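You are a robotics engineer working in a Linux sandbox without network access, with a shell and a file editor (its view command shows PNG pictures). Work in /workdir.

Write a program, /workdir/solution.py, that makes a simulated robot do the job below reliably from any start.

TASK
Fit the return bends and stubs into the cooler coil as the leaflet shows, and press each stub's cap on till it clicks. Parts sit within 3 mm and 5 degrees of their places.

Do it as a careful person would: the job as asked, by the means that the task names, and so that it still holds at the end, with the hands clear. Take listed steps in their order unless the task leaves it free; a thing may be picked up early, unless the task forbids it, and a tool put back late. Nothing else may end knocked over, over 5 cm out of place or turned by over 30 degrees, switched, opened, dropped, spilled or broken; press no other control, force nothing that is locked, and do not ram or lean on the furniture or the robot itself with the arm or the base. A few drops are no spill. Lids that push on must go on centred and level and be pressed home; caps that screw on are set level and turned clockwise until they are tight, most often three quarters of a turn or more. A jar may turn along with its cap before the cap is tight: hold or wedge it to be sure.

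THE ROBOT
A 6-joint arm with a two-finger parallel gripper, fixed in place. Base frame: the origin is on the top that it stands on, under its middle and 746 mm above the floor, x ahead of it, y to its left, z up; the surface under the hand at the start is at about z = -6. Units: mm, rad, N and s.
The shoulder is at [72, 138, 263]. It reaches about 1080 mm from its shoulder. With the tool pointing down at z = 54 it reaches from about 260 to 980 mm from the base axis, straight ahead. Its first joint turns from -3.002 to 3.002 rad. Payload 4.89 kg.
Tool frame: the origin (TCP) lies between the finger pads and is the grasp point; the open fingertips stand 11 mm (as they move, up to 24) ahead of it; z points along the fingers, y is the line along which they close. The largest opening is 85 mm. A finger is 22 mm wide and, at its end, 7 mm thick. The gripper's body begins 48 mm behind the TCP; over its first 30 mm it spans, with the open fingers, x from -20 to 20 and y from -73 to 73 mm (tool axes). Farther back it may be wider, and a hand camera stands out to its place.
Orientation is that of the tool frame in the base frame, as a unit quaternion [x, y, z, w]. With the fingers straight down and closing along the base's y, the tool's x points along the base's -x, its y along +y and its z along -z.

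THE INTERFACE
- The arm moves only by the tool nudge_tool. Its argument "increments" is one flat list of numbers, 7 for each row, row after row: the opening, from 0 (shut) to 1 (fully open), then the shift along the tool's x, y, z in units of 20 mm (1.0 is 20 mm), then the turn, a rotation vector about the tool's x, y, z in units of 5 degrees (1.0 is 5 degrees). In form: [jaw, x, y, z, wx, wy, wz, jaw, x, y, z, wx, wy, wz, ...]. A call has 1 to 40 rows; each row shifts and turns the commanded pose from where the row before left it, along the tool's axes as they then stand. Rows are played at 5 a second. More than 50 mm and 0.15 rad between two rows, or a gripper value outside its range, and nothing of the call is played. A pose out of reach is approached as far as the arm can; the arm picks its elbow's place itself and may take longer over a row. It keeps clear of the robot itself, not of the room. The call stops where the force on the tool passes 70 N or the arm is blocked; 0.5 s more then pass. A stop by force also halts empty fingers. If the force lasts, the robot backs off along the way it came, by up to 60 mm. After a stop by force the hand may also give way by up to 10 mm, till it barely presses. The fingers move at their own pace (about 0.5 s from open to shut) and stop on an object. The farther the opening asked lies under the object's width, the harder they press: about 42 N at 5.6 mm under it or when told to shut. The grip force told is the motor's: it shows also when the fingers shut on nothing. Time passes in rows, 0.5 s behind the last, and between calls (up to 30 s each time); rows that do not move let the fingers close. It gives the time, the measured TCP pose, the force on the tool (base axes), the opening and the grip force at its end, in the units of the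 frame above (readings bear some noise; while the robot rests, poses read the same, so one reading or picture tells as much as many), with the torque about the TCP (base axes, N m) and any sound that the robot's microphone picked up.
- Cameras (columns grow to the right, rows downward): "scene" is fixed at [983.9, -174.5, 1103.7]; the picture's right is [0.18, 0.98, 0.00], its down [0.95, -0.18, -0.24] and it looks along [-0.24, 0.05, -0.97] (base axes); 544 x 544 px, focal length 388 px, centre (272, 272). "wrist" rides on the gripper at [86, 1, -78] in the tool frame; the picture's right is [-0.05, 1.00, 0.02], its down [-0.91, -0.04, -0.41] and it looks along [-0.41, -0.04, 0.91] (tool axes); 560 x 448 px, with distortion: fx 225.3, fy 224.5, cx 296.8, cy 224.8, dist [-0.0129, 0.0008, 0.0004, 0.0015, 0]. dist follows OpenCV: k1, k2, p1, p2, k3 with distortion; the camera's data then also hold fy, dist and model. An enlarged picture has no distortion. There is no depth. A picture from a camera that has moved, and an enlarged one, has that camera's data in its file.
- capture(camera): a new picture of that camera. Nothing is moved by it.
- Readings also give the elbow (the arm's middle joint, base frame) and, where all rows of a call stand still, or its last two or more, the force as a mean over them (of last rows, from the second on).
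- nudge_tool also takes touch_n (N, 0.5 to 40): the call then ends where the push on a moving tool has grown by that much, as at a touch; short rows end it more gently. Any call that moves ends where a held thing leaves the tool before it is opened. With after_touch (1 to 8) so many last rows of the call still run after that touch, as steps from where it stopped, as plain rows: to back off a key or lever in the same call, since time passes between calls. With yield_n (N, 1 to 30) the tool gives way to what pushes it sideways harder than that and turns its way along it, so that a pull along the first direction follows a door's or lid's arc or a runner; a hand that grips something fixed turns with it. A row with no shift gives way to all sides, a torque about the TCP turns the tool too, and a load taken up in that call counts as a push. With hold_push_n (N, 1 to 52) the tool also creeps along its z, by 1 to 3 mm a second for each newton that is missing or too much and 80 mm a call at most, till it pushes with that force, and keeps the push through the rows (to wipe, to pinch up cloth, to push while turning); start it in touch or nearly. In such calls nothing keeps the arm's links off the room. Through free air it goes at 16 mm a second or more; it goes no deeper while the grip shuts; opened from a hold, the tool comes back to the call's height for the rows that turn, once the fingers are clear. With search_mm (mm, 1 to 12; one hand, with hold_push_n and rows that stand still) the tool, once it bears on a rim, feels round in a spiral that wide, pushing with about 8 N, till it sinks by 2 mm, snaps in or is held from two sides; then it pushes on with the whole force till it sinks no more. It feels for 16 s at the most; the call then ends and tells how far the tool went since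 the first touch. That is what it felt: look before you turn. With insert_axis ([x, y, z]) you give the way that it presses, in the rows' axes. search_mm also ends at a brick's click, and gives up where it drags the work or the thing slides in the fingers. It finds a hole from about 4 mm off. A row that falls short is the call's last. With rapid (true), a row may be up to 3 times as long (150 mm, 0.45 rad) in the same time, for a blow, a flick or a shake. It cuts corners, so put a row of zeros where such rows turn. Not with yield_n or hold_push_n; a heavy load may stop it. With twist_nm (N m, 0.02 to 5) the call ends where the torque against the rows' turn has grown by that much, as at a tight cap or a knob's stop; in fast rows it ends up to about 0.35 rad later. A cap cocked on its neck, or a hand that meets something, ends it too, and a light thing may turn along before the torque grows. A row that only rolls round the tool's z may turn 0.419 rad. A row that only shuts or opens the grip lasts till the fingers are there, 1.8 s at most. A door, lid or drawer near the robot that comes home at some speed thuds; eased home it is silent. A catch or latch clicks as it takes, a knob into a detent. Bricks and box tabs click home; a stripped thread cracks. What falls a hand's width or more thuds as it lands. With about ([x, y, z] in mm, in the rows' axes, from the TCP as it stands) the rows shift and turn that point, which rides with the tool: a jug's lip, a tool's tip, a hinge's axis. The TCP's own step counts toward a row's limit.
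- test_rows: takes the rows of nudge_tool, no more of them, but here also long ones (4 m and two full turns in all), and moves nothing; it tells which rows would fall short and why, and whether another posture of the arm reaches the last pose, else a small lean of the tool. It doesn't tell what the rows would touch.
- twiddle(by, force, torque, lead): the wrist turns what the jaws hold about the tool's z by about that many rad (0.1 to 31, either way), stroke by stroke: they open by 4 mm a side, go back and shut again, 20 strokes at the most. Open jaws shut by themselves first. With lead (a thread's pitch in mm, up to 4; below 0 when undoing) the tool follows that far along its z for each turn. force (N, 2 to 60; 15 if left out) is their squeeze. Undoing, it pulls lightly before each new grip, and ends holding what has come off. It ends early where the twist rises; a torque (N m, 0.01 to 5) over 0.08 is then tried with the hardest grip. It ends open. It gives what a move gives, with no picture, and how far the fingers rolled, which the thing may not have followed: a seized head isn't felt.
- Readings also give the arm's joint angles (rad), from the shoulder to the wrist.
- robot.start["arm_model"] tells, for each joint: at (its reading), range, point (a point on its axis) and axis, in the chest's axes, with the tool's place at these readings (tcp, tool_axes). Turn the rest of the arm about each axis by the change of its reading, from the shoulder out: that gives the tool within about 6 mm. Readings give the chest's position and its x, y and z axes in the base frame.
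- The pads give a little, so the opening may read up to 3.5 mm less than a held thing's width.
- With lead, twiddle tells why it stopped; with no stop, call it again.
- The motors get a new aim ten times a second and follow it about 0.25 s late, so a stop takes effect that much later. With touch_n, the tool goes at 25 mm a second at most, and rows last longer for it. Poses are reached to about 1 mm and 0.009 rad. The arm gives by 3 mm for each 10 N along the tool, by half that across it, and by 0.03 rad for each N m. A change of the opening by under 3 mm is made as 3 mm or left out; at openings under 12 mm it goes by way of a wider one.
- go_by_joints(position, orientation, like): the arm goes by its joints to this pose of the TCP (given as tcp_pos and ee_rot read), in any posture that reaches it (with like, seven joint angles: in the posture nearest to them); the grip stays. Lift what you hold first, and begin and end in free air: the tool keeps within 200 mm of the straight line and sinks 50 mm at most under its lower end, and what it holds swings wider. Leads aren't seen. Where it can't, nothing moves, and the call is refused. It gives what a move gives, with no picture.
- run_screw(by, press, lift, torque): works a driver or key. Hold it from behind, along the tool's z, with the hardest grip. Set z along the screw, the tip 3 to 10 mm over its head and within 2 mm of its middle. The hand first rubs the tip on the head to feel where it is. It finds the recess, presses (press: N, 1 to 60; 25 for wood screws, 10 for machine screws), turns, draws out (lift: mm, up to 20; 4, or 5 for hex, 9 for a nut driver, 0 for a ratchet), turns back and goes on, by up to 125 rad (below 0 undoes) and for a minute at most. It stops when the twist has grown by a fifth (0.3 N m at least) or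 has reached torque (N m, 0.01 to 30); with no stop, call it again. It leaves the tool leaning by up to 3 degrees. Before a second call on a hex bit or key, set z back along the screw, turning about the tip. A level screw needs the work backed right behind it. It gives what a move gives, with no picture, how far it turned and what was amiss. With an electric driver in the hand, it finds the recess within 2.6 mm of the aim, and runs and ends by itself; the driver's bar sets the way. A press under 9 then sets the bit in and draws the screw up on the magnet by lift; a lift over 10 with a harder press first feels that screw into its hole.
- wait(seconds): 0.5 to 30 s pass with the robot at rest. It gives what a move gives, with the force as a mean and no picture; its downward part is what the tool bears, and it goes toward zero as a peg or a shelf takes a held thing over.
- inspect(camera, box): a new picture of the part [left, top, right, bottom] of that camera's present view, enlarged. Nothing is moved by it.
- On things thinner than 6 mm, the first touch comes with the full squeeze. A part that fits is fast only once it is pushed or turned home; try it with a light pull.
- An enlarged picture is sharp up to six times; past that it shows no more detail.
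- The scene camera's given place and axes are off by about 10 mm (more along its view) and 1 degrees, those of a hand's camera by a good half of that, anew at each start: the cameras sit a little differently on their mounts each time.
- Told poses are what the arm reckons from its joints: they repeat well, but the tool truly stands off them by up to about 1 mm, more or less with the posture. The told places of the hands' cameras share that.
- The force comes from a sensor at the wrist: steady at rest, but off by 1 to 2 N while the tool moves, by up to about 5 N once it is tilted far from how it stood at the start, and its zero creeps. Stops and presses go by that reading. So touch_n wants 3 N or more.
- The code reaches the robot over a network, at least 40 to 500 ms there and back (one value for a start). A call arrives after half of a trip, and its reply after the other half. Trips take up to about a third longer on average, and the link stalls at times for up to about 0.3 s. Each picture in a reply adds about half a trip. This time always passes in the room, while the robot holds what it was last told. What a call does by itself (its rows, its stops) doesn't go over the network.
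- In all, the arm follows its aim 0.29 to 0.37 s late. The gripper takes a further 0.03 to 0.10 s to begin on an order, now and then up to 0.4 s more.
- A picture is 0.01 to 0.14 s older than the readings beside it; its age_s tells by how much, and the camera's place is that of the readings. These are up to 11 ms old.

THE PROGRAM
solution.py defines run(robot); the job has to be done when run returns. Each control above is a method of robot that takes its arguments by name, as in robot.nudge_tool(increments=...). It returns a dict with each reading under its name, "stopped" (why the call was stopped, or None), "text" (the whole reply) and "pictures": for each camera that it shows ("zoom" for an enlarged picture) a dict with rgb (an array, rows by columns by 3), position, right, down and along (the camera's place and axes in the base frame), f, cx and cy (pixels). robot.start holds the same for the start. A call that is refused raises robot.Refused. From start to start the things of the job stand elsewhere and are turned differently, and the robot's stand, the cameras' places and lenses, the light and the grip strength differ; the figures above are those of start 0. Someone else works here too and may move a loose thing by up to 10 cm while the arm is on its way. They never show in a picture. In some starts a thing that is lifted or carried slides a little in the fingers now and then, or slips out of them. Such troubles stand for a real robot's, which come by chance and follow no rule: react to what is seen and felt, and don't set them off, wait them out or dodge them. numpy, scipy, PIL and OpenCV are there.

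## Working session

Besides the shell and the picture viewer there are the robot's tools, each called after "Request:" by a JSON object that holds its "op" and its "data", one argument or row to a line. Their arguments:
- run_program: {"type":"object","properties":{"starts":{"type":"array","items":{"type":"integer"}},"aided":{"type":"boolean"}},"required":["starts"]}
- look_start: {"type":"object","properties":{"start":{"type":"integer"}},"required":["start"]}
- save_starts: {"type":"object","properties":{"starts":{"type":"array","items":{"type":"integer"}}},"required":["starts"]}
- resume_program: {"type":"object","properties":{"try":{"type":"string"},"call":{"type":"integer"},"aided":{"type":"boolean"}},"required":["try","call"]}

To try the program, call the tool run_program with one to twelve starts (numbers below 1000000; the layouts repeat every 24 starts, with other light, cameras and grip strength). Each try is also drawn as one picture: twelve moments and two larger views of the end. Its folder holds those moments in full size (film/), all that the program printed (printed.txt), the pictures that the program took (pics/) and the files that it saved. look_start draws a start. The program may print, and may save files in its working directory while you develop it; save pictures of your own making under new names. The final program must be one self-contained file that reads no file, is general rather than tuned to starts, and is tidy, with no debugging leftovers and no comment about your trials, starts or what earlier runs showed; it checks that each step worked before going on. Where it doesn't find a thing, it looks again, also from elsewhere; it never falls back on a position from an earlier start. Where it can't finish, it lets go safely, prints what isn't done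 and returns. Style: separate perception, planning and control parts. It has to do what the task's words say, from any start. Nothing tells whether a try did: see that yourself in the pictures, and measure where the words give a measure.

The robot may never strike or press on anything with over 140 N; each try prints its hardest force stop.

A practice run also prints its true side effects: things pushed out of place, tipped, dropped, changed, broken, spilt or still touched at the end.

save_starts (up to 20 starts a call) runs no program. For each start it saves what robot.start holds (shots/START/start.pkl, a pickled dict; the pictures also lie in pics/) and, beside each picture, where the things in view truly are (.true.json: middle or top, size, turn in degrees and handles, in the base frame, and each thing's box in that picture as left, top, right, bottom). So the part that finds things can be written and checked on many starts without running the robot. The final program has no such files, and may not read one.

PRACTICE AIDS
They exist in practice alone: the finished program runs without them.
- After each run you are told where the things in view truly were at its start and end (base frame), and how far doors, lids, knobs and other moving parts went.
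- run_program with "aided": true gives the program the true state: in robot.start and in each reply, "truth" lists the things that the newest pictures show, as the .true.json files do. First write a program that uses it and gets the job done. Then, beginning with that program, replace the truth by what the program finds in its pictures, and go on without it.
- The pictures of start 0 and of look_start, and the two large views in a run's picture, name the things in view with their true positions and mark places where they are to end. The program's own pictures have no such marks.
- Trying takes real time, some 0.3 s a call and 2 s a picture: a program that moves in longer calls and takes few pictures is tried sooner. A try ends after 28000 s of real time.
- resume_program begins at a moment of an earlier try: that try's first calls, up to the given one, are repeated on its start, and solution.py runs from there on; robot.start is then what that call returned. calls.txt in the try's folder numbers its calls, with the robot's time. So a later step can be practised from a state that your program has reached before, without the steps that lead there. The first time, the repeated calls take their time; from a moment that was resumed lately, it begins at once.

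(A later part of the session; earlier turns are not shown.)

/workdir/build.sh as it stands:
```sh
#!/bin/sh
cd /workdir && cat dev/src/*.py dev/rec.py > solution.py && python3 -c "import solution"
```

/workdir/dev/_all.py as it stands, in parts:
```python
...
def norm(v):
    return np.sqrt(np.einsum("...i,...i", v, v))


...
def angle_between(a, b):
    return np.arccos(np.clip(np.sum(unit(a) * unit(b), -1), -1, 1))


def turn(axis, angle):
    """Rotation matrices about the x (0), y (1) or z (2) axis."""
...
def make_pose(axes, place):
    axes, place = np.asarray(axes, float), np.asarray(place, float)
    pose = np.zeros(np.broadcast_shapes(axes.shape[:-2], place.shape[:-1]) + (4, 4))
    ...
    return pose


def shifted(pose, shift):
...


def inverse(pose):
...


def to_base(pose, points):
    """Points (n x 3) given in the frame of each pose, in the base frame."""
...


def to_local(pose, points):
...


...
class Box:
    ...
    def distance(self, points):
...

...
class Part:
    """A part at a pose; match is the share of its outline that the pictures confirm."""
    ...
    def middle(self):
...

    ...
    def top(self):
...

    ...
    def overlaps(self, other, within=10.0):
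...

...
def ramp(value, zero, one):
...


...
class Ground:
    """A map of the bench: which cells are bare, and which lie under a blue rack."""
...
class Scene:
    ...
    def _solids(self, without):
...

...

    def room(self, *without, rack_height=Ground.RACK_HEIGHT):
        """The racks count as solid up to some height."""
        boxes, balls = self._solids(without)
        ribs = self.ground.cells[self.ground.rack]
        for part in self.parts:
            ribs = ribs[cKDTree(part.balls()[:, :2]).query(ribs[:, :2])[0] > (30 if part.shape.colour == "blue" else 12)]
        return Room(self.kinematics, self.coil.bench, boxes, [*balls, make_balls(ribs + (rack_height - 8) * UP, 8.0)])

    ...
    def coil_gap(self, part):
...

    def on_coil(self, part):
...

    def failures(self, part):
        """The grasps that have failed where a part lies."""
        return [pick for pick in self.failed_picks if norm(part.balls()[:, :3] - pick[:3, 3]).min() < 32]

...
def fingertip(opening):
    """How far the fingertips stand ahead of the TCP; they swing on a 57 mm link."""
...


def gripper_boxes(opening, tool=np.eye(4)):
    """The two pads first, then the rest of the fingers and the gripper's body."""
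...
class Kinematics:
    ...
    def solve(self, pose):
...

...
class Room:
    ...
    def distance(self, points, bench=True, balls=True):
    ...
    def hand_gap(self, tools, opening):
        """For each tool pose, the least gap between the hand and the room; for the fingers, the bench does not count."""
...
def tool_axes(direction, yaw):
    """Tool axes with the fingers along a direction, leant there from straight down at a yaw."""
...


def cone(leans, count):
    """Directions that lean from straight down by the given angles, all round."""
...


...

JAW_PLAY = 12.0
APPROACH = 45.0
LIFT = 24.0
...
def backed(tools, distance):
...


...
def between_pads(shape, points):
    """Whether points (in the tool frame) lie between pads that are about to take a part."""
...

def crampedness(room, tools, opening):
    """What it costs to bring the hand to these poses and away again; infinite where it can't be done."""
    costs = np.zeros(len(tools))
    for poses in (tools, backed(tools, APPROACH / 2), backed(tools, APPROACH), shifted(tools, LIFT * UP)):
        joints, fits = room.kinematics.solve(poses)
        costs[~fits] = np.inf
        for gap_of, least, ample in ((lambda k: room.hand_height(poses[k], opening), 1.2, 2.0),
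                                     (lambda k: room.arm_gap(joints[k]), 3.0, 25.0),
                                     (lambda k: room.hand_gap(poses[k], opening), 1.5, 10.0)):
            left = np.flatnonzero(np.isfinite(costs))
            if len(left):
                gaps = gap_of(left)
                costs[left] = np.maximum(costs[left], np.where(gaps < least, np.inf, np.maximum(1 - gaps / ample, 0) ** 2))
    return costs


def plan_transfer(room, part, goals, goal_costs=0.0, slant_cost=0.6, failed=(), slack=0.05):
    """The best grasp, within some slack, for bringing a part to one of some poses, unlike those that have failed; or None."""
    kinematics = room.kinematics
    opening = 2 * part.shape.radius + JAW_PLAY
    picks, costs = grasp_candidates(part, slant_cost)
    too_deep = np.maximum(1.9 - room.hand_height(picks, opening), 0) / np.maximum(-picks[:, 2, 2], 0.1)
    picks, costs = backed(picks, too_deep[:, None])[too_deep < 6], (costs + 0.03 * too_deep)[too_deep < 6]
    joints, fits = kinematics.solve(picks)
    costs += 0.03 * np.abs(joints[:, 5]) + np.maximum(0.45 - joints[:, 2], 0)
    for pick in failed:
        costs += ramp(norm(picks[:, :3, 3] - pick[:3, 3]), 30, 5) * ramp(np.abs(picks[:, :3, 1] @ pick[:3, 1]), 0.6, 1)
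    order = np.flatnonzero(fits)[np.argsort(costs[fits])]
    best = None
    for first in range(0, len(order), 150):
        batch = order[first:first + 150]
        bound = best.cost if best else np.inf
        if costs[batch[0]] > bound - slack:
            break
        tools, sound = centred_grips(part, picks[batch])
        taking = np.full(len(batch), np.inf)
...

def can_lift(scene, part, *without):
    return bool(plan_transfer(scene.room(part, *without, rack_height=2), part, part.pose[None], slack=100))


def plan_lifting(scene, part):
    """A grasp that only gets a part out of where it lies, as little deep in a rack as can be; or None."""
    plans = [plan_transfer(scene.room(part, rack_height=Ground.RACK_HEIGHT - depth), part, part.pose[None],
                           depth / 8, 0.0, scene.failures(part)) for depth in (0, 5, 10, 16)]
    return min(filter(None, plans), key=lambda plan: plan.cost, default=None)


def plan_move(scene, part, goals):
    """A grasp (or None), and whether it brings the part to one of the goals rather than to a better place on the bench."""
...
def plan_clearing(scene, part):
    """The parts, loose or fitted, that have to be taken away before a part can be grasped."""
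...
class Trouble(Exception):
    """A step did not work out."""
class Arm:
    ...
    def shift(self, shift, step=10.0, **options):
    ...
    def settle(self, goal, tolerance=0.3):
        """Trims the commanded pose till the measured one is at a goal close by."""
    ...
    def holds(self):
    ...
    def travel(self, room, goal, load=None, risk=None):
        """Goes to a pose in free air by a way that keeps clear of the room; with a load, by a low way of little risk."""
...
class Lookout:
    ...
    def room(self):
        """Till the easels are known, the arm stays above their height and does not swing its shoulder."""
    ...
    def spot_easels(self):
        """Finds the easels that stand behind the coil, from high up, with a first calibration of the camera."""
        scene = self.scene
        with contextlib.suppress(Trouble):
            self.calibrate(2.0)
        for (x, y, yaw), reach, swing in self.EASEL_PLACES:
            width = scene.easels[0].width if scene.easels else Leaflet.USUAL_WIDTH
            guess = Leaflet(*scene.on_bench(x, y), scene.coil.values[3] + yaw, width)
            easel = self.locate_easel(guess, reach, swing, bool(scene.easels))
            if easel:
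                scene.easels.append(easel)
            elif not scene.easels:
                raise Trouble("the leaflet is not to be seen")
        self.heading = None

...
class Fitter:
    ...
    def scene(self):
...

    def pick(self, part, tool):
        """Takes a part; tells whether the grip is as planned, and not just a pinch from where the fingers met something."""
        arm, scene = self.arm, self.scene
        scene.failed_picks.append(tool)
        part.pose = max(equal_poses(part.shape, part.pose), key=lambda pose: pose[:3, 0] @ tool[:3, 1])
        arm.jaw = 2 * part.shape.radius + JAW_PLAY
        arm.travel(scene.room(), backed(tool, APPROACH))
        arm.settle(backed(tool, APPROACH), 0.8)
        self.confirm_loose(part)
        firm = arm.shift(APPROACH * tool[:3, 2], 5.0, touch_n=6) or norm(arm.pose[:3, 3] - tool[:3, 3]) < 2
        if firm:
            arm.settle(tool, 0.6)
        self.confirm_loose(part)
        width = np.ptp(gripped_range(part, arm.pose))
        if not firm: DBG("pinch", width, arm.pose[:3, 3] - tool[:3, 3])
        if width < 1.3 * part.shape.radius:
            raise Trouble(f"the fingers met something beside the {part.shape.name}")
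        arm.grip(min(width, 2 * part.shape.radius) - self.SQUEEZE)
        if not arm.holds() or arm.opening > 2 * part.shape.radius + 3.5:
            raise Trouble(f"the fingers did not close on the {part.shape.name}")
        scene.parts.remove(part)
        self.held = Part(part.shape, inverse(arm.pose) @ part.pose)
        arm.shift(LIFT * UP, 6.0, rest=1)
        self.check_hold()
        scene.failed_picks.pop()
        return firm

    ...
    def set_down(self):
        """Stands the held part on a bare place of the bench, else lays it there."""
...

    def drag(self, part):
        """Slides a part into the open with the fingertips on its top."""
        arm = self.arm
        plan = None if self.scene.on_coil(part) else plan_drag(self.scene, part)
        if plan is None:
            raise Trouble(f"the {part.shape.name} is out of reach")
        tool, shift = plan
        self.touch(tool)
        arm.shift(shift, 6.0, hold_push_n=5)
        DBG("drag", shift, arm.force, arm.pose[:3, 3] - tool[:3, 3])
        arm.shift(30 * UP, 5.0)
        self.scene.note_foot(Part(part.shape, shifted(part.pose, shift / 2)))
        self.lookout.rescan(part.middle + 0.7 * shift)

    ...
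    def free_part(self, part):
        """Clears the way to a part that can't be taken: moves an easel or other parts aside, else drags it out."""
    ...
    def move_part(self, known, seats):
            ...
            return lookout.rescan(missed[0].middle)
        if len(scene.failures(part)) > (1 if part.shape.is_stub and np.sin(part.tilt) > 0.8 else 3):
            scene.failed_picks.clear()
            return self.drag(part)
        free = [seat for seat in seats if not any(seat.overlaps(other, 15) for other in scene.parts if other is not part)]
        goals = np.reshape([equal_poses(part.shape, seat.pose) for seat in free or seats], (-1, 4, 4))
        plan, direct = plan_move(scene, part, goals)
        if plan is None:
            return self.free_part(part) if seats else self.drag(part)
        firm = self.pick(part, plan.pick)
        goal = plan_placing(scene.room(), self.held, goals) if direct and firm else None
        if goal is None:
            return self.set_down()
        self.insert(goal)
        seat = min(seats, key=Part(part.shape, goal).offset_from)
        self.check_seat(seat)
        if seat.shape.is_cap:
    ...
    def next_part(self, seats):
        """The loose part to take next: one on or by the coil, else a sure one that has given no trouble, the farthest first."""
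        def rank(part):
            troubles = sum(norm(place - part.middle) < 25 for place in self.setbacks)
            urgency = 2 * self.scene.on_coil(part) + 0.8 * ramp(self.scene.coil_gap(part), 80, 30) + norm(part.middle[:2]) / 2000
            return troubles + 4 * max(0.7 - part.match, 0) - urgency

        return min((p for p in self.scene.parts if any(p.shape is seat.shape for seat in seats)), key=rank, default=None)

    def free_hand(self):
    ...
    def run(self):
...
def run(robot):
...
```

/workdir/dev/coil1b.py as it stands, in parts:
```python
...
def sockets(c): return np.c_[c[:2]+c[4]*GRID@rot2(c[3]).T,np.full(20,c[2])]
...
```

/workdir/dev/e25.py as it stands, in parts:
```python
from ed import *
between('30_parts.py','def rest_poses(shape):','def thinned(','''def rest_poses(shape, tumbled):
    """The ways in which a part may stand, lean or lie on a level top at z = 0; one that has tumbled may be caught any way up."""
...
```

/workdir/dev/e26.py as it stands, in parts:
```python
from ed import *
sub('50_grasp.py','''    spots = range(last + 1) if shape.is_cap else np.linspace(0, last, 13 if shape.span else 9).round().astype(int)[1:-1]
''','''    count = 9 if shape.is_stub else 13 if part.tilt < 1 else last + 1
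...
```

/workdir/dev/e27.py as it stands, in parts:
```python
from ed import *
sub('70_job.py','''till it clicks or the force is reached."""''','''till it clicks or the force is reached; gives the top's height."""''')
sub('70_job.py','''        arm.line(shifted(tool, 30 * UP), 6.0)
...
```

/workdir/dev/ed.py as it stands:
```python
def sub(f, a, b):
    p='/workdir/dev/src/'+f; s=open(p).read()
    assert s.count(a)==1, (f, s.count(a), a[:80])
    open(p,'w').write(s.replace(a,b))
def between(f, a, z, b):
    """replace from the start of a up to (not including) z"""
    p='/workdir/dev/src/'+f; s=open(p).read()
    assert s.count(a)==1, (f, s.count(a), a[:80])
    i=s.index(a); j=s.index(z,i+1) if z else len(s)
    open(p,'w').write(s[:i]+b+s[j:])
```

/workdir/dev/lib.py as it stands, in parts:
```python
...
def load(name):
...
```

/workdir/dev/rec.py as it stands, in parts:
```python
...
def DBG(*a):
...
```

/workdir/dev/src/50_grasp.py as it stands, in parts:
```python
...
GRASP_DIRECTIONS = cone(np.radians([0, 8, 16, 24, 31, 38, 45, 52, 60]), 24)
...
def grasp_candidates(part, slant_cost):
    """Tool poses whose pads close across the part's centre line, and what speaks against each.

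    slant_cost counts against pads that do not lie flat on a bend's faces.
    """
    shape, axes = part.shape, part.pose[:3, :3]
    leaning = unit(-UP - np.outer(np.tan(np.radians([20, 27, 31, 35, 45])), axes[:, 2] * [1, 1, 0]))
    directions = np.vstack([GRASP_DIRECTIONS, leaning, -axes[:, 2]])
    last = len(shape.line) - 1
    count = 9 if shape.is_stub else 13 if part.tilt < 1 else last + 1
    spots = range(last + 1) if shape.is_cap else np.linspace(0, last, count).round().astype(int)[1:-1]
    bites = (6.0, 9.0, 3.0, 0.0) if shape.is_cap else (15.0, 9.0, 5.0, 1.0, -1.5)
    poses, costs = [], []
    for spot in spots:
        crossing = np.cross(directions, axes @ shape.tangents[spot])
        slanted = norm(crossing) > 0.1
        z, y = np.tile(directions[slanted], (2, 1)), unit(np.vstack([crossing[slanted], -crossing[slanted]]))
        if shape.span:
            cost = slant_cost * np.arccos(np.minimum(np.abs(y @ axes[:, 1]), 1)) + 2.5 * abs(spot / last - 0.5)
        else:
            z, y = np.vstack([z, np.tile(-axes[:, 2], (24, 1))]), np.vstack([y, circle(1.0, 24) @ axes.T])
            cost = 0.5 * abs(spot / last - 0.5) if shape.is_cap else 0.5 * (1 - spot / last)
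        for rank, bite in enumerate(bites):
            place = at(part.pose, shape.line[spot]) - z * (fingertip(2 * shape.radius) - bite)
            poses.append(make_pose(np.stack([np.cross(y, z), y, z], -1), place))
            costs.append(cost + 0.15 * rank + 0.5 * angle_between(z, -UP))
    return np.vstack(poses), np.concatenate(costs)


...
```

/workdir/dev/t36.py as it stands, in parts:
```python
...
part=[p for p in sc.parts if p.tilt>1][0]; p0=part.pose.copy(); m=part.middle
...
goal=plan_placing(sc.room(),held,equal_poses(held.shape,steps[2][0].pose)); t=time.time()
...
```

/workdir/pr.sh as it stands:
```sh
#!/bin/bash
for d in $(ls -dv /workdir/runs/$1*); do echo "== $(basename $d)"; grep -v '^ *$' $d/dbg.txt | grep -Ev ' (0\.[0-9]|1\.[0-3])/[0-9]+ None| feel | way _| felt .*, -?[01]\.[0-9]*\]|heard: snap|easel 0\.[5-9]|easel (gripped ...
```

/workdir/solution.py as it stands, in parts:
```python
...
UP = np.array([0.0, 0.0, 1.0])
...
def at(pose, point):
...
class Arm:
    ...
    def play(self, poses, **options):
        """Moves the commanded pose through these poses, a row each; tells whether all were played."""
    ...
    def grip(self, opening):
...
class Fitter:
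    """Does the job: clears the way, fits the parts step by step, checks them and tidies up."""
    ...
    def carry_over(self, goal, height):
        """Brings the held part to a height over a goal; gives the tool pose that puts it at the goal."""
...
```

```bash
cd /workdir/dev && cat > e28.py <<'E'
from ed import *
sub('50_grasp.py','JAW_PLAY = 12.0\n','JAW_PLAY, TIGHT_PLAY = 12.0, 4.5\n')
sub('50_grasp.py','failed=(), slack=0.05):','failed=(), slack=0.05, play=JAW_PLAY):')
sub('50_grasp.py','''    opening = 2 * part.shape.radius + JAW_PLAY
    picks''','''    opening = 2 * part.shape.radius + play
    picks''')
between('50_grasp.py','def can_lift(','def plan_lifting(','''def plan_tight_grasp(scene, part, *without, graces=(0, 1.5, 3, 4.5, 6), slack=0.05):
    """A grasp with barely opened fingers that may brush what stands round a wedged part, as little as can be; or None."""
    rooms = (scene.room(part, *without, rack_height=2, grace=grace) for grace in graces)
    plans = (plan_transfer(room, part, part.pose[None], 0.0, 0.0, scene.failures(part), slack, TIGHT_PLAY) for room in rooms)
    return next(filter(None, plans), None)


def can_lift(scene, part, *without):
    if scene.among_sockets(part):
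        return bool(plan_tight_grasp(scene, part, *without, graces=[4.5], slack=100))
    return bool(plan_transfer(scene.room(part, *without, rack_height=2), part, part.pose[None], slack=100))


''')
sub('30_parts.py','''rack_height=Ground.RACK_HEIGHT):
        """The racks count as solid up to some height."""
        boxes, balls = self._solids(without)
''','''rack_height=Ground.RACK_HEIGHT, grace=0.0):
        """The racks count as solid up to some height; sockets and parts count as thinner by some grace."""
        boxes, balls = self._solids(without)
        balls = [some - [0, 0, 0, grace] for some in balls]
''')
sub('30_parts.py','''    def failures(self''','''    def among_sockets(self, part):
        return self.on_coil(part) and part.middle[2] < self.coil.pose[2, 3]

    def failures(self''')
sub('70_job.py','def pick(self, part, tool):','def pick(self, part, tool, play=JAW_PLAY, touch=6):')
sub('70_job.py','''        arm.jaw = 2 * part.shape.radius + JAW_PLAY
''','''        arm.jaw = 2 * part.shape.radius + play
''')
sub('70_job.py','5.0, touch_n=6) or norm','5.0, touch_n=touch) or norm')
sub('70_job.py','''    def drag(self, part):
        """Slides a part into the open with the fingertips on its top."""''','''    def pluck(self, part):
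        """Takes a wedged part out with barely opened fingers and sets it down in the open."""
        plan = plan_tight_grasp(self.scene, part)
        if plan is None:
            raise Trouble(f"the {part.shape.name} is out of reach")
        DBG("pluck", plan.cost)
        self.pick(part, plan.pick, TIGHT_PLAY, 14)
        self.set_down()

    def drag(self, part):
        """Slides a part into the open with the fingertips on its top; plucks it out where that can't be done."""''')
sub('70_job.py','''            raise Trouble(f"the {part.shape.name} is out of reach")
        tool, shift''','''            return self.pluck(part)
        tool, shift''')
E
python e28.py; cat > t44.py <<'E'
from lib import *
import _all as M,time; M.DBG=print
sc,steps,held,q,pose=pickle.load(open('st_025_start157_155.pkl','rb')); part=[p for p in sc.parts if p.tilt>1][0]
t=time.time(); print(plan_move(sc,part,np.array([steps[0][0].pose])),time.time()-t); print(plan_clearing(sc,part),time.time()-t); p=plan_tight_grasp(sc,part); print(inverse(sc.coil.pose)@p.pick,p.cost,time.time()-t)
E
OMP_NUM_THREADS=1 python t44.py; cd ..; ./build.sh; for s in 130 136 144 145 147 148 149 150 151 158; do ./pr.sh 025_start$s 40 | grep -E "==|left the|Looking|pressed.*\[\]|felt|None None|blocked|way" | head -9; done | cut -c1-120
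```

```text
plan long bend [ 736 -169   73] None None
(None, False) 100.47057437896729
[] 100.47075963020325
[[  0.72   0.7    0.    27.27]
 [  0.7   -0.72   0.   -30.05]
 [  0.     0.    -1.     7.24]
 [  0.     0.     0.     1.  ]] 2.8088060534007897 167.01605248451233
== 025_start130
#587 pressed [2.47, -0.52, 2.0] [-5.4, 0.4, 49.5] []
Looking again: the red cap is not where it was.
== 025_start136
#164 plan long bend [1025, 185, 23] None None
#304  felt [-3.72, 1.3, 2.45]
   #458 [] stopped in row 8: the held thing left the tool [394.9, 39.2, 76.1]
== 025_start144
   #172 [] stopped in row 6: the held thing left the tool [768.7, 355.8, 74.5]
Looking again: the long bend slipped out of the fingers.
== 025_start145
   #312 [] stopped in row 6: the held thing left the tool [325.3, -533.8, 80.0]
Looking again: the short bend slipped out of the fingers.
   #383 [] stopped in row 15: the held thing left the tool [476.5, -180.0, 80.1]
   #410 [] stopped in row 6: the held thing left the tool [483.6, -151.3, 88.5]
   #621 [] stopped in row 21: the held thing left the tool [488.1, -238.5, 78.8]
== 025_start147
#349 plan short bend [741, -792, 19] None None
== 025_start148
#444  felt [1.44, 1.33, 2.72]
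#478  felt [-4.08, 3.56, -2.11]
Looking again: the red cap is not where it was.
== 025_start149
   #400 [] stopped in row 20: the held thing left the tool [248.1, -366.7, 72.8]
#597  felt [1.66, -0.59, -2.09]
== 025_start150
   #239 [] stopped in row 20: the held thing left the tool [386.5, -154.0, 96.2]
#450  felt [1.38, 0.53, -2.03]
== 025_start151
   #391 [] stopped in row 13: the held thing left the tool [381.1, -166.8, 83.9]
#433  felt [3.85, 1.5, 2.19]
   #464 [] stopped in row 11: the held thing left the tool [519.6, 61.9, 82.2]
#487 plan short bend [450, 40, -1] None None
   #523 [] stopped in row 4: the held thing left the tool [178.1, -407.0, 109.9]
== 025_start158
```

Request:
{"op": "run_program", "data": {
  "starts": [157],
  "aided": true
}}

```text
start 157: the program ran to its end; ended at 1285 s after 792 calls; force stops 0; side effects: none; picture: runs/026_start157/film.png
truly, at the start (base frame, mm): long return bend middle [887.0, 249.0, 21.0], turned 179.0 degrees; short return bend middle [689.0, -402.0, 21.0], turned -105.0 degrees; short return bend middle [312.0, -381.0, 21.0], turned -35.0 degrees; short return bend middle [567.0, -236.0, 24.0], turned -1.0 degrees; long return bend middle [702.0, 63.0, 21.0], turned -54.0 degrees; short return bend middle [465.0, -516.0, 21.0], turned -31.0 degrees; short return bend middle [521.0, -569.0, 21.0], turned -92.0 degrees; short return bend middle [477.0, -189.0, 21.0], turned 26.0 degrees; long return bend middle [1067.0, -6.0, 21.0], turned -128.0 degrees; short copper stub middle [683.0, 11.0, 24.0], turned 165.0 degrees; long copper stub middle [982.0, 96.0, 43.0], turned 82.0 degrees; red stub cap middle [528.0, -127.0, 3.0], turned -135.0 degrees; blue stub cap middle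 [776.0, 118.0, 3.0], turned -170.0 degrees; coil leaflet middle [488.0, 105.0, 138.0], turned 50.0 degrees; die set leaflet middle [163.0, 415.0, 138.0], turned -135.0 degrees
truly, at the end (base frame, mm): long return bend middle [713.0, -168.0, 101.0], turned 90.0 degrees; short return bend middle [763.0, -117.0, 101.0], turned -44.0 degrees; short return bend middle [764.0, -219.0, 101.0], turned 46.0 degrees; short return bend middle [663.0, -220.0, 101.0], turned -44.0 degrees; long return bend middle [781.0, -168.0, 101.0], turned 1.0 degrees; short return bend middle [728.0, -50.0, 101.0], turned 46.0 degrees; short return bend middle [796.0, -83.0, 101.0], turned -44.0 degrees; short return bend middle [662.0, -118.0, 101.0], turned 46.0 degrees; long return bend middle [645.0, -169.0, 101.0], turned -180.0 degrees; short copper stub middle [714.0, -270.0, 103.0], turned 165.0 degrees; long copper stub middle [848.0, -133.0, 117.0], turned 36.0 degrees; red stub cap middle [714.0, -270.0, 128.0], turned -137.0 degrees; blue stub cap middle [848.0, -133.0, 157.0], turned 175.0 degrees
```

```bash
cd /workdir && ./pr.sh 026 16; grep -B7 -A7 "red cap is not" runs/025_start130/dbg.txt runs/025_start148/dbg.txt -h | cut -c1-140; cd dev; python -c "
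from lib import *
import _all as M,cProfile,pstats; M.DBG=print
sc,steps,held,q,pose=pickle.load(open('st_025_start157_155.pkl','rb')); part=[p for p in sc.parts if p.tilt>1][0]
cProfile.run('plan_transfer(sc.room(part),part,part.pose[None])','/tmp/p'); pstats.Stats('/tmp/p').sort_stats('cumtime').print_stats(9)" | tail -12 | cut -c1-120
```

```text
== 026_start157
#116 survey [3, 6, 1, 1, 1, 1]long stub[981  95  42] m0.65 t0
#161 plan long bend [1067, -6, 20] None None
#180 shift easel 0 [570.31, 35.14, -5.02, 0.87, 451.06] (array([ 5.2847e+02,  8.6030e+01, -5.0200e+00,  1.7000e-01,  4.5106e+02]), True)
#232  felt [1.94, -3.28, 10.39]
#243  felt [4.77, -0.42, 10.49]
   #523 [] stopped in row 9: the held thing left the tool [416.4, -277.0, 70.4]
#534 rescan [416, -277, 70] [3, 6, 1, 1, 1, 1]short bend[ 379 -285    2] m0.81 t91 long stub[981  95  42] m0.65 t0
#546 examined short bend [379.33, -285.3, 2.32] 0.96 tilt 90.82 moved 0.57
#546 plan short bend [379, -285, 2] None 3.2/30
#558 set down [287.07, -364.54, 20.26]
#639 examined long stub [981.93, 95.14, 42.13] 0.78 tilt 0.9 moved 1.26
All parts are fitted.
#509 plan short stub [572, 118, 19] 0.1/0 None
#517 confirm 0.5 12 [-0.02, -0.92, -0.05]
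#521 confirm: unseen
#546 plan long stub [364, 228, 37] 0.1/0 None
#554 confirm 0.67 24 [0.01, -0.42, 0.01]
#587 pressed [2.47, -0.52, 2.0] [-5.4, 0.4, 49.5] []
#600 examined red cap [734.47, -98.08, 63.65] 0.4 tilt 32.42 moved 8.68
Looking again: the red cap is not where it was.
#611 rescan [733, -99, 71] [3, 6, 1, 1, 1, 1]
#619 plan blue cap [523, -251, 0] 0.2/7 None
   #659 ['heard: snap']  [611.5, 32.5, 180.5]
#659 pressed [0.48, -0.91, -1.56] [-1.8, 0.9, 22.5] ['heard: snap']
#668 plan red cap [484, -192, -1] 0.2/7 None
#681 confirm 0.65 16 [0.01, 0.18, 0.0]
   #708 ['heard: snap']  [739.8, -103.0, 152.5]
--
#476 feel 7.19
#478  felt [-4.08, 3.56, -2.11]
#496 plan short stub [353, 181, 24] 0.2/7 None
#506 confirm: unseen
#510 confirm: unseen
#533 plan red cap [509, -196, 5] 0.2/7 None
#535 confirm 0.0 39 [0.0, -0.0, -0.0]
Looking again: the red cap is not where it was.
#546 rescan [509, -196, 5] [3, 6, 1, 1, 1, 1]
#554 plan red cap [436, -213, 4] 0.4/7 None
#562 confirm 0.68 12 [0.02, -0.66, 0.01]
#565 confirm 0.68 17 [-0.0, -0.16, -0.0]
   #593 ['heard: snap']  [763.3, -132.0, 162.9]
#593 pressed [1.5, -1.04, -0.71] [-5.4, 0.1, 26.9] ['heard: snap']
#602 plan blue cap [372, -179, 5] 0.6/15 None
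   ncalls  tottime  percall  cumtime  percall filename:lineno(function)
        1    0.000    0.000   17.527   17.527 {built-in method builtins.exec}
        1    0.000    0.000   17.527   17.527 <string>:1(<module>)
        1    0.086    0.086   17.518   17.518 /workdir/dev/_all.py:1591(plan_transfer)
     1260    0.093    0.000    8.910    0.007 /workdir/dev/_all.py:1575(crampedness)
      630    0.076    0.000    7.435    0.012 /workdir/dev/_all.py:1549(centred_grips)
   132300    1.126    0.000    6.175    0.000 /workdir/dev/_all.py:132(distance)
   139230    1.829    0.000    5.255    0.000 /workdir/dev/_all.py:103(box_distance)
      630    0.161    0.000    4.380    0.007 /workdir/dev/_all.py:1542(gripped_range)
      630    0.005    0.000    4.173    0.007 /workdir/dev/_all.py:1583(<lambda>)
```

```bash
cd /workdir/dev && cat > e29.py <<'E'
from ed import *
sub('50_grasp.py','''    directions = np.vstack([GRASP_DIRECTIONS, leaning, -axes[:, 2]])
''','')
sub('50_grasp.py','''    count = 9 if shape.is_stub else 13 if part.tilt < 1 else last + 1
    spots = range(last + 1) if shape.is_cap else np.linspace(0, last, count).round().astype(int)[1:-1]
''','''    spots = range(last + 1) if shape.is_cap else np.linspace(0, last, 15 if shape.span else 9).round().astype(int)[1:-1]
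''')
sub('50_grasp.py','''    for spot in spots:
''','''    for spot in spots if shape.is_cap or part.tilt < 1 else range(1, last):
        directions = np.vstack([GRASP_DIRECTIONS, leaning, -axes[:, 2]]) if spot in spots else np.vstack([-UP, leaning])
''')
E
python e29.py; OMP_NUM_THREADS=1 python t44.py & OMP_NUM_THREADS=1 python t36.py | head -8; wait
cat > inject.py <<'E'

_insert = Fitter.insert; _count = [0]
def _faulty(self, goal):
    _count[0] += 1
    if _count[0] not in (1, 5, 9, 13, 16): return _insert(self, goal)
    g = np.random.default_rng(int(self.scene.coil.values[0] * 100) + _count[0])
    spot = at(self.scene.coil.pose, (g.uniform(-60, 60), g.uniform(0, 50), 0)); goal = goal.copy(); goal[:2, 3] = spot[:2]
    self.carry_over(goal, (35 if _count[0] == 1 or self.held.shape.is_cap else 72))
    DBG('INJECT', self.held.shape.name); self.arm.grip(self.arm.opening + 8); self.arm.play([self.arm.aim] * 5)
    raise Trouble('test drop')
Fitter.insert = _faulty
E
cd ..; ./build.sh; cat dev/inject.py >> solution.py
```

```text
0 [array([ 627, -314,    0]), 'up 3.7/35'] 6.9
45 [array([ 754, -478,    0]), 'up 4.0/30'] 7.5
90 [array([ 767, -491,    0]), 'up 4.0/30'] 7.7
135 ['up 5.6/30'] 1.5
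180 [array([ 627, -314,    0]), 'up 3.7/35'] 7.1
225 ['up 4.3/30'] 1.5
270 ['up 4.2/30'] 1.6
315 ['up 4.2/30'] 1.7
plan long bend [ 736 -169   73] None None
(None, False) 24.963019132614136
[] 24.96314787864685
[[  0.72   0.7    0.    27.27]
 [  0.7   -0.72   0.   -30.05]
 [  0.     0.    -1.     7.24]
 [  0.     0.     0.     1.  ]] 2.8088060534007897 41.852396726608276
```

Request:
{"op": "run_program", "data": {
  "starts": [148,129,131,158,122],
  "aided": true
}}

```text
start 148: the program ran to its end; ended at 2936 s after 1794 calls; force stops 0; side effects: none; picture: runs/027_start148/film.png
truly, at the start (base frame, mm): long return bend middle [437.0, -140.0, 24.0], turned 59.0 degrees; short return bend middle [881.0, -402.0, 27.0], turned 92.0 degrees; short return bend middle [896.0, -510.0, 24.0], turned -79.0 degrees; short return bend middle [686.0, -366.0, 24.0], turned -90.0 degrees; long return bend middle [368.0, 10.0, 24.0], turned 39.0 degrees; short return bend middle [957.0, -232.0, 24.0], turned 144.0 degrees; short return bend middle [849.0, -128.0, 24.0], turned -104.0 degrees; short return bend middle [795.0, -378.0, 29.0], turned 27.0 degrees; long return bend middle [423.0, 307.0, 24.0], turned 86.0 degrees; short copper stub middle [353.0, 181.0, 27.0], turned -82.0 degrees; long copper stub middle [447.0, 173.0, 46.0], turned 139.0 degrees; red stub cap middle [509.0, -196.0, 6.0], turned -43.0 degrees; blue stub cap middle [373.0, -179.0, 6.0], turned 144.0 degrees; bend rack middle [490.0, 130.0, 6.0], turned 135.0 degrees
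truly, at the end (base frame, mm): long return bend middle [661.0, -122.0, 104.0], turned 175.0 degrees; short return bend middle [606.0, -167.0, 104.0], turned 130.0 degrees; short return bend middle [615.0, -66.0, 104.0], turned 40.0 degrees; short return bend middle [716.0, -76.0, 104.0], turned -50.0 degrees; long return bend middle [667.0, -54.0, 104.0], turned -95.0 degrees; short return bend middle [707.0, -177.0, 104.0], turned 40.0 degrees; short return bend middle [584.0, -30.0, 104.0], turned 39.0 degrees; short return bend middle [544.0, -94.0, 104.0], turned -50.0 degrees; long return bend middle [655.0, -189.0, 104.0], turned -95.0 degrees; short copper stub middle [762.0, -131.0, 106.0], turned -113.0 degrees; long copper stub middle [639.0, 16.0, 121.0], turned 122.0 degrees; red stub cap middle [762.0, -131.0, 131.0], turned -99.0 degrees; blue stub cap middle [639.0, 16.0, 160.0], turned -122.0 degrees

start 129: the program ran to its end; ended at 4016 s after 1931 calls; force stops 0; side effects: none; picture: runs/027_start129/film.png
truly, at the start (base frame, mm): long return bend middle [693.0, -467.0, 30.0], turned -176.0 degrees; short return bend middle [390.0, -216.0, 27.0], turned -2.0 degrees; short return bend middle [295.0, -272.0, 27.0], turned 172.0 degrees; short return bend middle [327.0, -200.0, 27.0], turned -88.0 degrees; long return bend middle [823.0, -166.0, 27.0], turned -6.0 degrees; short return bend middle [326.0, -517.0, 32.0], turned 179.0 degrees; short return bend middle [401.0, -526.0, 27.0], turned -130.0 degrees; short return bend middle [64.0, -409.0, 27.0], turned 96.0 degrees; long return bend middle [732.0, -242.0, 27.0], turned 39.0 degrees; short copper stub middle [795.0, -279.0, 29.0], turned -133.0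 degrees; long copper stub middle [877.0, -415.0, 49.0], turned 84.0 degrees; red stub cap middle [617.0, -228.0, 7.0], turned -11.0 degrees; blue stub cap middle [592.0, -167.0, 7.0], turned -12.0 degrees; coil leaflet middle [481.0, -36.0, 130.0], turned -2.0 degrees
truly, at the end (base frame, mm): long return bend middle [537.0, -435.0, 109.0], turned 136.0 degrees; short return bend middle [549.0, -406.0, 82.0], turned 81.0 degrees; short return bend middle [560.0, -385.0, 109.0], turned 91.0 degrees; short return bend middle [583.0, -310.0, 109.0], turned 1.0 degrees; long return bend middle [486.0, -387.0, 109.0], turned 46.0 degrees; short return bend middle [412.0, -389.0, 109.0], turned 91.0 degrees; short return bend middle [610.0, -384.0, 109.0], turned -89.0 degrees; short return bend middle [484.0, -313.0, 109.0], turned 2.0 degrees; long return bend middle [435.0, -339.0, 109.0], turned -43.0 degrees; short copper stub middle [524.0, -348.0, 81.0], turned -132.0 degrees; long copper stub middle [612.0, -458.0, 126.0], turned 69.0 degrees; red stub cap middle [617.0, -228.0, 7.0], turned -11.0 degrees; blue stub cap middle [612.0, -458.0, 167.0], turned -106.0 degrees

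start 131: the program ran to its end; ended at 1757 s after 1181 calls; force stops 0; side effects: none; picture: runs/027_start131/film.png
truly, at the start (base frame, mm): long return bend middle [403.0, -114.0, 29.0], turned 119.0 degrees; short return bend middle [310.0, 115.0, 24.0], turned 9.0 degrees; short return bend middle [824.0, 271.0, 29.0], turned 126.0 degrees; short return bend middle [856.0, 436.0, 27.0], turned 30.0 degrees; long return bend middle [456.0, 280.0, 24.0], turned -100.0 degrees; short return bend middle [375.0, 95.0, 24.0], turned 51.0 degrees; short return bend middle [578.0, -90.0, 24.0], turned -121.0 degrees; short return bend middle [285.0, -14.0, 24.0], turned -13.0 degrees; long return bend middle [401.0, -4.0, 27.0], turned -65.0 degrees; short copper stub middle [639.0, 437.0, 27.0], turned -79.0 degrees; long copper stub middle [407.0, -62.0, 46.0], turned -152.0 degrees; red stub cap middle [682.0, 228.0, 6.0], turned -132.0 degrees; blue stub cap middle [535.0, 256.0, 6.0], turned 44.0 degrees; coil leaflet middle [283.0, 322.0, 123.0], turned 42.0 degrees
truly, at the end (base frame, mm): long return bend middle [558.0, 91.0, 104.0], turned 94.0 degrees; short return bend middle [637.0, 181.0, 104.0], turned 138.0 degrees; short return bend middle [568.0, 210.0, 104.0], turned -132.0 degrees; short return bend middle [611.0, 44.0, 104.0], turned 49.0 degrees; long return bend middle [490.0, 87.0, 104.0], turned -177.0 degrees; short return bend middle [510.0, 37.0, 104.0], turned -42.0 degrees; short return bend middle [605.0, 145.0, 104.0], turned 138.0 degrees; short return bend middle [504.0, 139.0, 104.0], turned 48.0 degrees; long return bend middle [625.0, 95.0, 104.0], turned 3.0 degrees; short copper stub middle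 [564.0, -10.0, 106.0], turned 49.0 degrees; long copper stub middle [691.0, 133.0, 121.0], turned -104.0 degrees; red stub cap middle [564.0, -10.0, 131.0], turned -12.0 degrees; blue stub cap middle [691.0, 133.0, 160.0], turned 104.0 degrees

start 158: the program ran to its end; ended at 7027 s after 3678 calls; force stops 0; side effects: none; picture: runs/027_start158/film.png
truly, at the start (base frame, mm): long return bend middle [1050.0, 18.0, 21.0], turned -131.0 degrees; short return bend middle [633.0, -500.0, 23.0], turned -159.0 degrees; short return bend middle [499.0, -319.0, 21.0], turned -131.0 degrees; short return bend middle [422.0, -642.0, 21.0], turned -99.0 degrees; long return bend middle [615.0, -191.0, 21.0], turned 170.0 degrees; short return bend middle [593.0, -421.0, 21.0], turned -26.0 degrees; short return bend middle [515.0, -688.0, 21.0], turned 44.0 degrees; short return bend middle [336.0, -484.0, 21.0], turned -99.0 degrees; long return bend middle [825.0, -78.0, 21.0], turned -163.0 degrees; short copper stub middle [880.0, -147.0, 28.0], turned 27.0 degrees; long copper stub middle [1007.0, -112.0, 42.0], turned 68.0 degrees; red stub cap middle [775.0, -145.0, 2.0], turned 139.0 degrees; blue stub cap middle [797.0, -14.0, 2.0], turned -91.0 degrees; die set leaflet middle [257.0, 255.0, 133.0], turned -143.0 degrees
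truly, at the end (base frame, mm): long return bend middle [273.0, -524.0, 21.0], turned -90.0 degrees; short return bend middle [789.0, -261.0, 98.0], turned 132.0 degrees; short return bend middle [649.0, -386.0, 98.0], turned -48.0 degrees; short return bend middle [655.0, -287.0, 98.0], turned 42.0 degrees; long return bend middle [768.0, -342.0, 98.0], turned 177.0 degrees; short return bend middle [701.0, -372.0, 73.0], turned 88.0 degrees; short return bend middle [724.0, -224.0, 98.0], turned -138.0 degrees; short return bend middle [754.0, -292.0, 98.0], turned -48.0 degrees; long return bend middle [635.0, -336.0, 98.0], turned 177.0 degrees; short copper stub middle [697.0, -438.0, 101.0], turned -3.0 degrees; long copper stub middle [836.0, -313.0, 115.0], turned 53.0 degrees; red stub cap middle [697.0, -438.0, 125.0], turned -144.0 degrees; blue stub cap middle [836.0, -313.0, 153.0], turned -137.0 degrees

start 122: the program ran to its end; ended at 5018 s after 2693 calls; force stops 0; side effects: none; picture: runs/027_start122/film.png
truly, at the start (base frame, mm): long return bend middle [888.0, -59.0, 22.0], turned 127.0 degrees; short return bend middle [356.0, -285.0, 19.0], turned -162.0 degrees; short return bend middle [546.0, -455.0, 24.0], turned -124.0 degrees; short return bend middle [326.0, -583.0, 19.0], turned -130.0 degrees; long return bend middle [564.0, -91.0, 19.0], turned 86.0 degrees; short return bend middle [461.0, -447.0, 24.0], turned -142.0 degrees; short return bend middle [583.0, -176.0, 19.0], turned -150.0 degrees; short return bend middle [245.0, -411.0, 19.0], turned -11.0 degrees; long return bend middle [1086.0, -51.0, 19.0], turned 36.0 degrees; short copper stub middle [747.0, -65.0, 22.0], turned 137.0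 degrees; long copper stub middle [969.0, -108.0, 42.0], turned 119.0 degrees; red stub cap middle [1009.0, -20.0, 0.0], turned -154.0 degrees; blue stub cap middle [696.0, -87.0, 0.0], turned 11.0 degrees; coil leaflet middle [403.0, -1.0, 116.0], turned 42.0 degrees; bend rack middle [489.0, -469.0, 0.0], turned 55.0 degrees
truly, at the end (base frame, mm): long return bend middle [647.0, -295.0, 74.0], turned 175.0 degrees; short return bend middle [619.0, -240.0, 102.0], turned 41.0 degrees; short return bend middle [724.0, -248.0, 102.0], turned -50.0 degrees; short return bend middle [762.0, -215.0, 102.0], turned -50.0 degrees; long return bend middle [738.0, -302.0, 102.0], turned -4.0 degrees; short return bend middle [717.0, -353.0, 102.0], turned 41.0 degrees; short return bend middle [611.0, -345.0, 102.0], turned 130.0 degrees; short return bend middle [694.0, -175.0, 102.0], turned 40.0 degrees; long return bend middle [597.0, -291.0, 102.0], turned -4.0 degrees; short copper stub middle [660.0, -402.0, 104.0], turned 107.0 degrees; long copper stub middle [811.0, -272.0, 119.0], turned 104.0 degrees; red stub cap middle [660.0, -402.0, 130.0], turned 132.0 degrees; blue stub cap middle [811.0, -272.0, 160.0], turned 35.0 degrees
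```

```bash
cd /workdir && ./build.sh; cat > pq.sh <<'E'
#!/bin/bash
grep -E "INJECT|pluck|pinch|clearing|Looking again|set down|left the|blocked|drag|Given|fitted|Error" /workdir/runs/$1/dbg.txt | grep -v "test drop" | sed 's/Looking again: the //; s/ *#[0-9]* \[.*\] stopped in row [0-9]*: the held thing//; s/\.[0-9]*//g; s/array//g; s/  */ /g; s/; the commanded.*//' | cut -c1-70 | sed -n "$2" | tr '\n' '|'; echo
E
chmod +x pq.sh; for s in 122 129 158 148 131; do echo == $s; ./pq.sh 027_start$s 1,30p; done
```

```text
== 122
#179 set down [813, 71, 20]|#205 INJECT long bend|#230 clearing []|#230 pluck 2|#235 pinch 0 [0, -0, 16]|fingers met something beside the long bend|#258 clearing []|#258 pluck 2|#263 pinch 0 [0, -0, 17]|fingers met something beside the long bend|#286 clearing []|#286 pluck 3|#291 pinch 0 [0, -0, 16]|fingers met something beside the long bend| left the tool [660, -51, 80]|arm stopped on its way (stopped in row 12: the held thing left the too|#358 set down [657, 17, 20]| left the tool [604, -121, 113]|arm stopped on its way (stopped in row 8: the held thing left the tool|#411 set down [651, 11, -0]|#442 set down [665, 157, -0]|#468 set down [748, 146, 19]|#537 clearing []|#537 pluck 3|#542 pinch 0 [0, -0, 17]|fingers met something beside the long bend| left the tool [673, 242, 45]|arm stopped on its way (stopped in row 22: the held thing left the too|#611 set down [645, 235, 18]|#636 INJECT long bend|
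== 129
#174 INJECT long bend|#320 INJECT short bend|#344 clearing []|#344 pluck 2|#366 set down [821, -206, 8]|#471 set down [713, -226, 25]|#534 INJECT short bend|#558 clearing []|short bend is out of reach|#581 clearing []|short bend is out of reach|#603 clearing []|short bend is out of reach| left the tool [300, -242, 88]|arm stopped on its way (stopped in row 16: the held thing left the too| left the tool [370, -209, 48]|arm stopped on its way (stopped in row 7: the held thing left the tool|#742 set down [793, -125, 7]|#776 set down [389, -203, 27]|#790 clearing []|short bend is out of reach|#854 clearing []|short bend is out of reach|#876 clearing []|short bend is out of reach|#898 clearing []|short bend is out of reach|#920 clearing []|short bend is out of reach|#942 clearing []|
== 158
#180 INJECT long bend|#254 set down [824, 75, 22]|#356 INJECT short bend|#381 clearing [('long bend', ([ 702, -340, 98]))]|#405 set down [243, -396, 21]|#419 pluck 3|#427 pinch 4 [-0, 1, 8]|fingers met something beside the short bend|#487 clearing [('long bend', ([ 702, -340, 99]))]|#520 set down [298, -622, 23]|#534 pluck 3|#540 pinch 0 [8, -0, 15]|fingers met something beside the short bend|#599 clearing [('long bend', ([ 635, -337, 99]))]|#624 set down [213, -470, 21]|#638 pluck 3|#643 pinch 0 [-0, -2, 14]|fingers met something beside the short bend|#717 INJECT short bend|#838 set down [345, -403, 3]|#867 set down [338, -408, 20]|#918 clearing [('long bend', ([ 701, -339, 99]))]|#941 set down [280, -506, 21]|#955 pluck 4|#961 pinch 0 [0, 2, 8]|fingers met something beside the short bend|#992 INJECT long bend|#1079 set down [352, -409, 2]|#1105 set down [303, -450, 21]|#1201 INJECT short bend|
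== 148
#136 INJECT long bend|#277 INJECT short bend|#301 clearing [('long bend', ([ 661, -121, 103]))]| left the tool [408, -64, 103]|arm stopped on its way (stopped in row 19: the held thing left the too|#360 set down [338, 329, 24]|#407 clearing [('long bend', ([ 661, -121, 103]))]|#433 set down [434, 317, 26]|#447 pluck 2|#461 set down [386, 384, 5]| left the tool [435, 317, 85]|long bend slipped out of the fingers|#518 set down [374, 289, 25]| left the tool [752, -492, 74]|arm stopped on its way (stopped in row 7: the held thing left the tool|#601 INJECT short bend|#688 set down [730, -465, 6]|#748 set down [421, 331, 24]|#811 set down [332, 324, 23]|#831 INJECT short bend|#855 clearing [('long bend', ([ 661, -121, 103]))]|#879 set down [724, -445, 24]|#893 pluck 2|#897 pinch 7 [0, -0, 10]|fingers met something beside the short bend|#955 clearing [('long bend', ([ 661, -121, 104]))]|#980 set down [654, -353, 26]|#994 pluck 3| left the tool [634, -84, 116]|short bend slipped out of the fingers|
== 131
#172 INJECT long bend|#321 INJECT short bend|#363 set down [435, 240, 23]| left the tool [856, 435, 78]|short bend slipped out of the fingers|#514 INJECT short bend|#552 set down [434, 241, 23]|short bend is not where it was|#600 set down [223, -389, 22]|long stub is not where it was|#753 INJECT long stub| left the tool [449, 277, 76]|arm stopped on its way (stopped in row 15: the held thing left the too|#850 INJECT short stub|#870 clearing [('long bend', ([490, 87, 103]))]|#897 set down [587, 466, 23]|#920 set down [403, 233, 24]| left the tool [386, 104, 141]|arm stopped on its way (stopped in row 9: the held thing left the tool|#1019 set down [417, 220, 5]|All parts are fitted|
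```

```bash
cd /workdir/dev && cat > e30.py <<'E'
from ed import *
sub('50_grasp.py','JAW_PLAY, TIGHT_PLAY = 12.0, 4.5\n','JAW_PLAY = 12.0\n')
sub('50_grasp.py','failed=(), slack=0.05, play=JAW_PLAY):','failed=(), slack=0.05):')
sub('50_grasp.py','''    opening = 2 * part.shape.radius + play
    picks''','''    opening = 2 * part.shape.radius + JAW_PLAY
    picks''')
sub('50_grasp.py','''np.maximum(0.45 - joints[:, 2], 0)
    for pick in failed:
        costs += ramp(norm(picks[:, :3, 3] - pick[:3, 3]), 30, 5) * ramp(np.abs(picks[:, :3, 1] @ pick[:3, 1]), 0.6, 1)
''','''np.maximum(0.45 - joints[:, 2], 0) + likeness(picks, failed)
''')
sub('50_grasp.py','def plan_transfer(','''def likeness(tools, others):
    """For each grasp, about how many of some others are like it."""
    return sum(ramp(norm(tools[:, :3, 3] - other[:3, 3]), 30, 5) * ramp(np.abs(tools[:, :3, 1] @ other[:3, 1]), 0.6, 1)
               for other in others)


def plan_transfer(''')
between('50_grasp.py','def plan_tight_grasp(','def plan_lifting(','''def plan_tight_grasp(scene, part, *without):
    """A tool pose and an opening for a wedged part, or None. The fingers open no wider than needed and may meet it aslant."""
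    room, shape = scene.room(part, *without, rack_height=2), part.shape
    axes = tool_axes(cone(np.radians([0, 12, 25]), 4)[:, None], np.arange(48)[None] * np.pi / 24).reshape(-1, 3, 3)
    axes = scene.coil.pose[:3, :3] @ axes
    grips = [(x, 0, fingertip(2 * shape.radius) - bite) for x in ((0,) if shape.span else (-6, -3, 0, 3, 6)) for bite in (4, 1)]
    line = to_base(part.pose, shape.line)
    tools = np.vstack([make_pose(axes, line[:, None] - axes @ grip).reshape(-1, 4, 4) for grip in grips])
    tools = tools[room.kinematics.solve(tools)[1]]
    plans = []
    for opening in 2 * shape.radius + np.arange(5, 41, 5):
        tools = tools[room.hand_gap(tools, opening) > 1.5]
        in_hand = to_local(tools, line)
        gaps = np.min([box.distance(in_hand).min(1) for box in gripper_boxes(opening)], 0) - shape.radius
        cover = between_pads(shape, in_hand).sum(1)
        good = np.flatnonzero((gaps > 1.2) & (cover >= 4))
        costs = opening / 10 + 3 / cover[good] + angle_between(tools[good, :3, 2], -UP) + tools[good, 2, 3] / 15
        costs += 3 * crampedness(room, tools[good], opening) + likeness(tools[good], scene.failures(part))
        if np.isfinite(costs).any():
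            plans.append((costs.min(), opening, tools[good[costs.argmin()]]))
    return min(plans)[1:] if plans else None


def can_lift(scene, part, *without):
    if scene.among_sockets(part):
        raised = Part(part.shape, shifted(part.pose, 45 * UP))
        over = [other for other in scene.seated.values() if other not in without and raised.overlaps(other, 12)]
        return not over and bool(plan_tight_grasp(scene, part, *without))
    return bool(plan_transfer(scene.room(part, *without, rack_height=2), part, part.pose[None], slack=100))


''')
sub('50_grasp.py','"""A tool pose and an opening for a wedged','"""An opening and a tool pose for a wedged')
sub('50_grasp.py','def crampedness(','''def swung_square(shape, in_hand):
    """The pose in the tool frame after the pads have swung a tube that they met aslant parallel to their faces."""
    line = to_base(in_hand, shape.line)
    spot = norm(line[:, :2]).argmin()
    x, y, _ = in_hand[:3, :3] @ shape.tangents[spot]
    return make_pose(turn(2, -np.arctan2(np.sign(x) * y, abs(x))), line[spot] * [1, 0, 1]) @ shifted(in_hand, -line[spot])


def crampedness(''')
sub('30_parts.py','''rack_height=Ground.RACK_HEIGHT, grace=0.0):
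        """The racks count as solid up to some height; sockets and parts count as thinner by some grace."""
        boxes, balls = self._solids(without)
        balls = [some - [0, 0, 0, grace] for some in balls]
''','''rack_height=Ground.RACK_HEIGHT):
        """The racks count as solid up to some height."""
        boxes, balls = self._solids(without)
''')
sub('70_job.py','def pick(self, part, tool, play=JAW_PLAY, touch=6):','def pick(self, part, tool):')
sub('70_job.py','''        arm.jaw = 2 * part.shape.radius + play
''','''        arm.jaw = 2 * part.shape.radius + JAW_PLAY
''')
sub('70_job.py','5.0, touch_n=touch) or norm','5.0, touch_n=6) or norm')
between('70_job.py','    def pluck(','    def drag(','''    def pluck(self, part):
        """Draws a wedged part out with a hard grip and sets it down in the open."""
        arm, scene = self.arm, self.scene
        plan = plan_tight_grasp(scene, part)
        if plan is None:
            raise Trouble(f"the {part.shape.name} is out of reach")
        arm.jaw, tool = plan
        scene.failed_picks.append(tool)
        arm.travel(scene.room(), backed(tool, APPROACH))
        arm.line(backed(tool, 22), 8.0)
        arm.settle(backed(tool, 22), 0.5)
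        arm.shift(22 * tool[:3, 2], 3.0, touch_n=8)
        arm.grip(0.0)
        DBG("pluck", int(plan[0]), int(arm.opening), arm.pose[:3, 3] - tool[:3, 3])
        in_hand = swung_square(part.shape, inverse(arm.pose) @ part.pose)
        if not arm.shift((LIFT + 8) * UP, 2.0, touch_n=30) or not arm.holds():
            raise Trouble(f"the {part.shape.name} did not come out")
        scene.parts.remove(part)
        self.held = Part(part.shape, in_hand)
        self.set_down()

''')
sub('70_job.py','self.free_part(part) if seats else','self.free_part(part) if seats or scene.among_sockets(part) else')
sub('70_job.py','''            urgency = 2 * self.scene.on_coil(part) + 0.8 * ramp(self.scene.coil_gap(part), 80, 30) + norm(part.middle[:2]) / 2000
''','''            urgency = 6 * scene.on_coil(part) + 0.8 * ramp(scene.coil_gap(part), 80, 30) + norm(part.middle[:2]) / 2000
''')
sub('70_job.py','''        def rank(part):
''','''        scene = self.scene

        def rank(part):
''')
sub('70_job.py','''        return min((p for p in self.scene.parts if any(p.shape is seat.shape for seat in seats)), key=rank, default=None)
''','''        wanted = [part for part in scene.parts if scene.among_sockets(part) or any(part.shape is seat.shape for seat in seats)]
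        return min(wanted, key=rank, default=None)
''')
E
python e30.py; cat > t43.py <<'E'
from lib import *
import _all as M,time; M.DBG=print
sc,steps,held,q,pose=pickle.load(open('st_025_start157_155.pkl','rb')); part=[p for p in sc.parts if p.tilt>1][0]; sc.parts.remove(part)
def best(part):
    t=time.time(); p=plan_tight_grasp(sc,part)
    return p and (int(p[0]),round(float(sc.room().hand_gap(p[1][None],p[0])[0]),1),int(np.degrees(angle_between(p[1][:3,2],-UP)))),int(time.time()-t)
print(best(part))
rng=np.random.default_rng(0); n=0
while n<21:
    sh=[sc.kit.long_bend,sc.kit.short_bend,sc.kit.long_bend,sc.kit.short_bend,sc.kit.short_stub,sc.kit.red_cap,sc.kit.long_stub][n%7]
    p=Part(sh,sc.coil.pose@make_pose(turn(2,rng.uniform(0,7))@turn(0,np.pi/2),[*rng.uniform(-25,25,2),-20*sc.coil.scale+sh.radius]))
    if cKDTree(sc.coil.sockets[:,:2]).query(to_base(p.pose,sh.skin)[:,:2])[0].min()<9.3*sc.coil.scale: continue
    n+=1; print(sh.name,best(p),end='; ',flush=True)
import resource; print(resource.getrusage(0).ru_maxrss>>10)
E
OMP_NUM_THREADS=1 python t43.py
```

```text
((35, 5.6, 0), 3)
long bend ((20, 1.8, 0), 3); short bend ((40, 4.2, 0), 2); long bend ((25, 1.9, 0), 3); short bend ((20, 2.0, 0), 3); short stub ((20, 3.0, 11), 7); red cap ((30, 6.9, 0), 4); long stub ((20, 2.6, 0), 11); long bend ((20, 2.0, 0), 3); short bend ((25, 2.3, 0), 3); long bend ((20, 1.8, 0), 3); short bend ((20, 2.5, 0), 3); short stub ((20, 2.6, 0), 6); red cap ((25, 3.4, 0), 2); long stub ((35, 7.8, 0), 12); long bend ((20, 1.8, 0), 3); short bend ((20, 2.7, 0), 2); long bend ((20, 1.8, 11), 3); short bend ((55, 3.8, 11), 2); short stub ((20, 2.6, 0), 7); red cap ((30, 4.1, 11), 2); long stub ((25, 5.0, 0), 12); 843
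```

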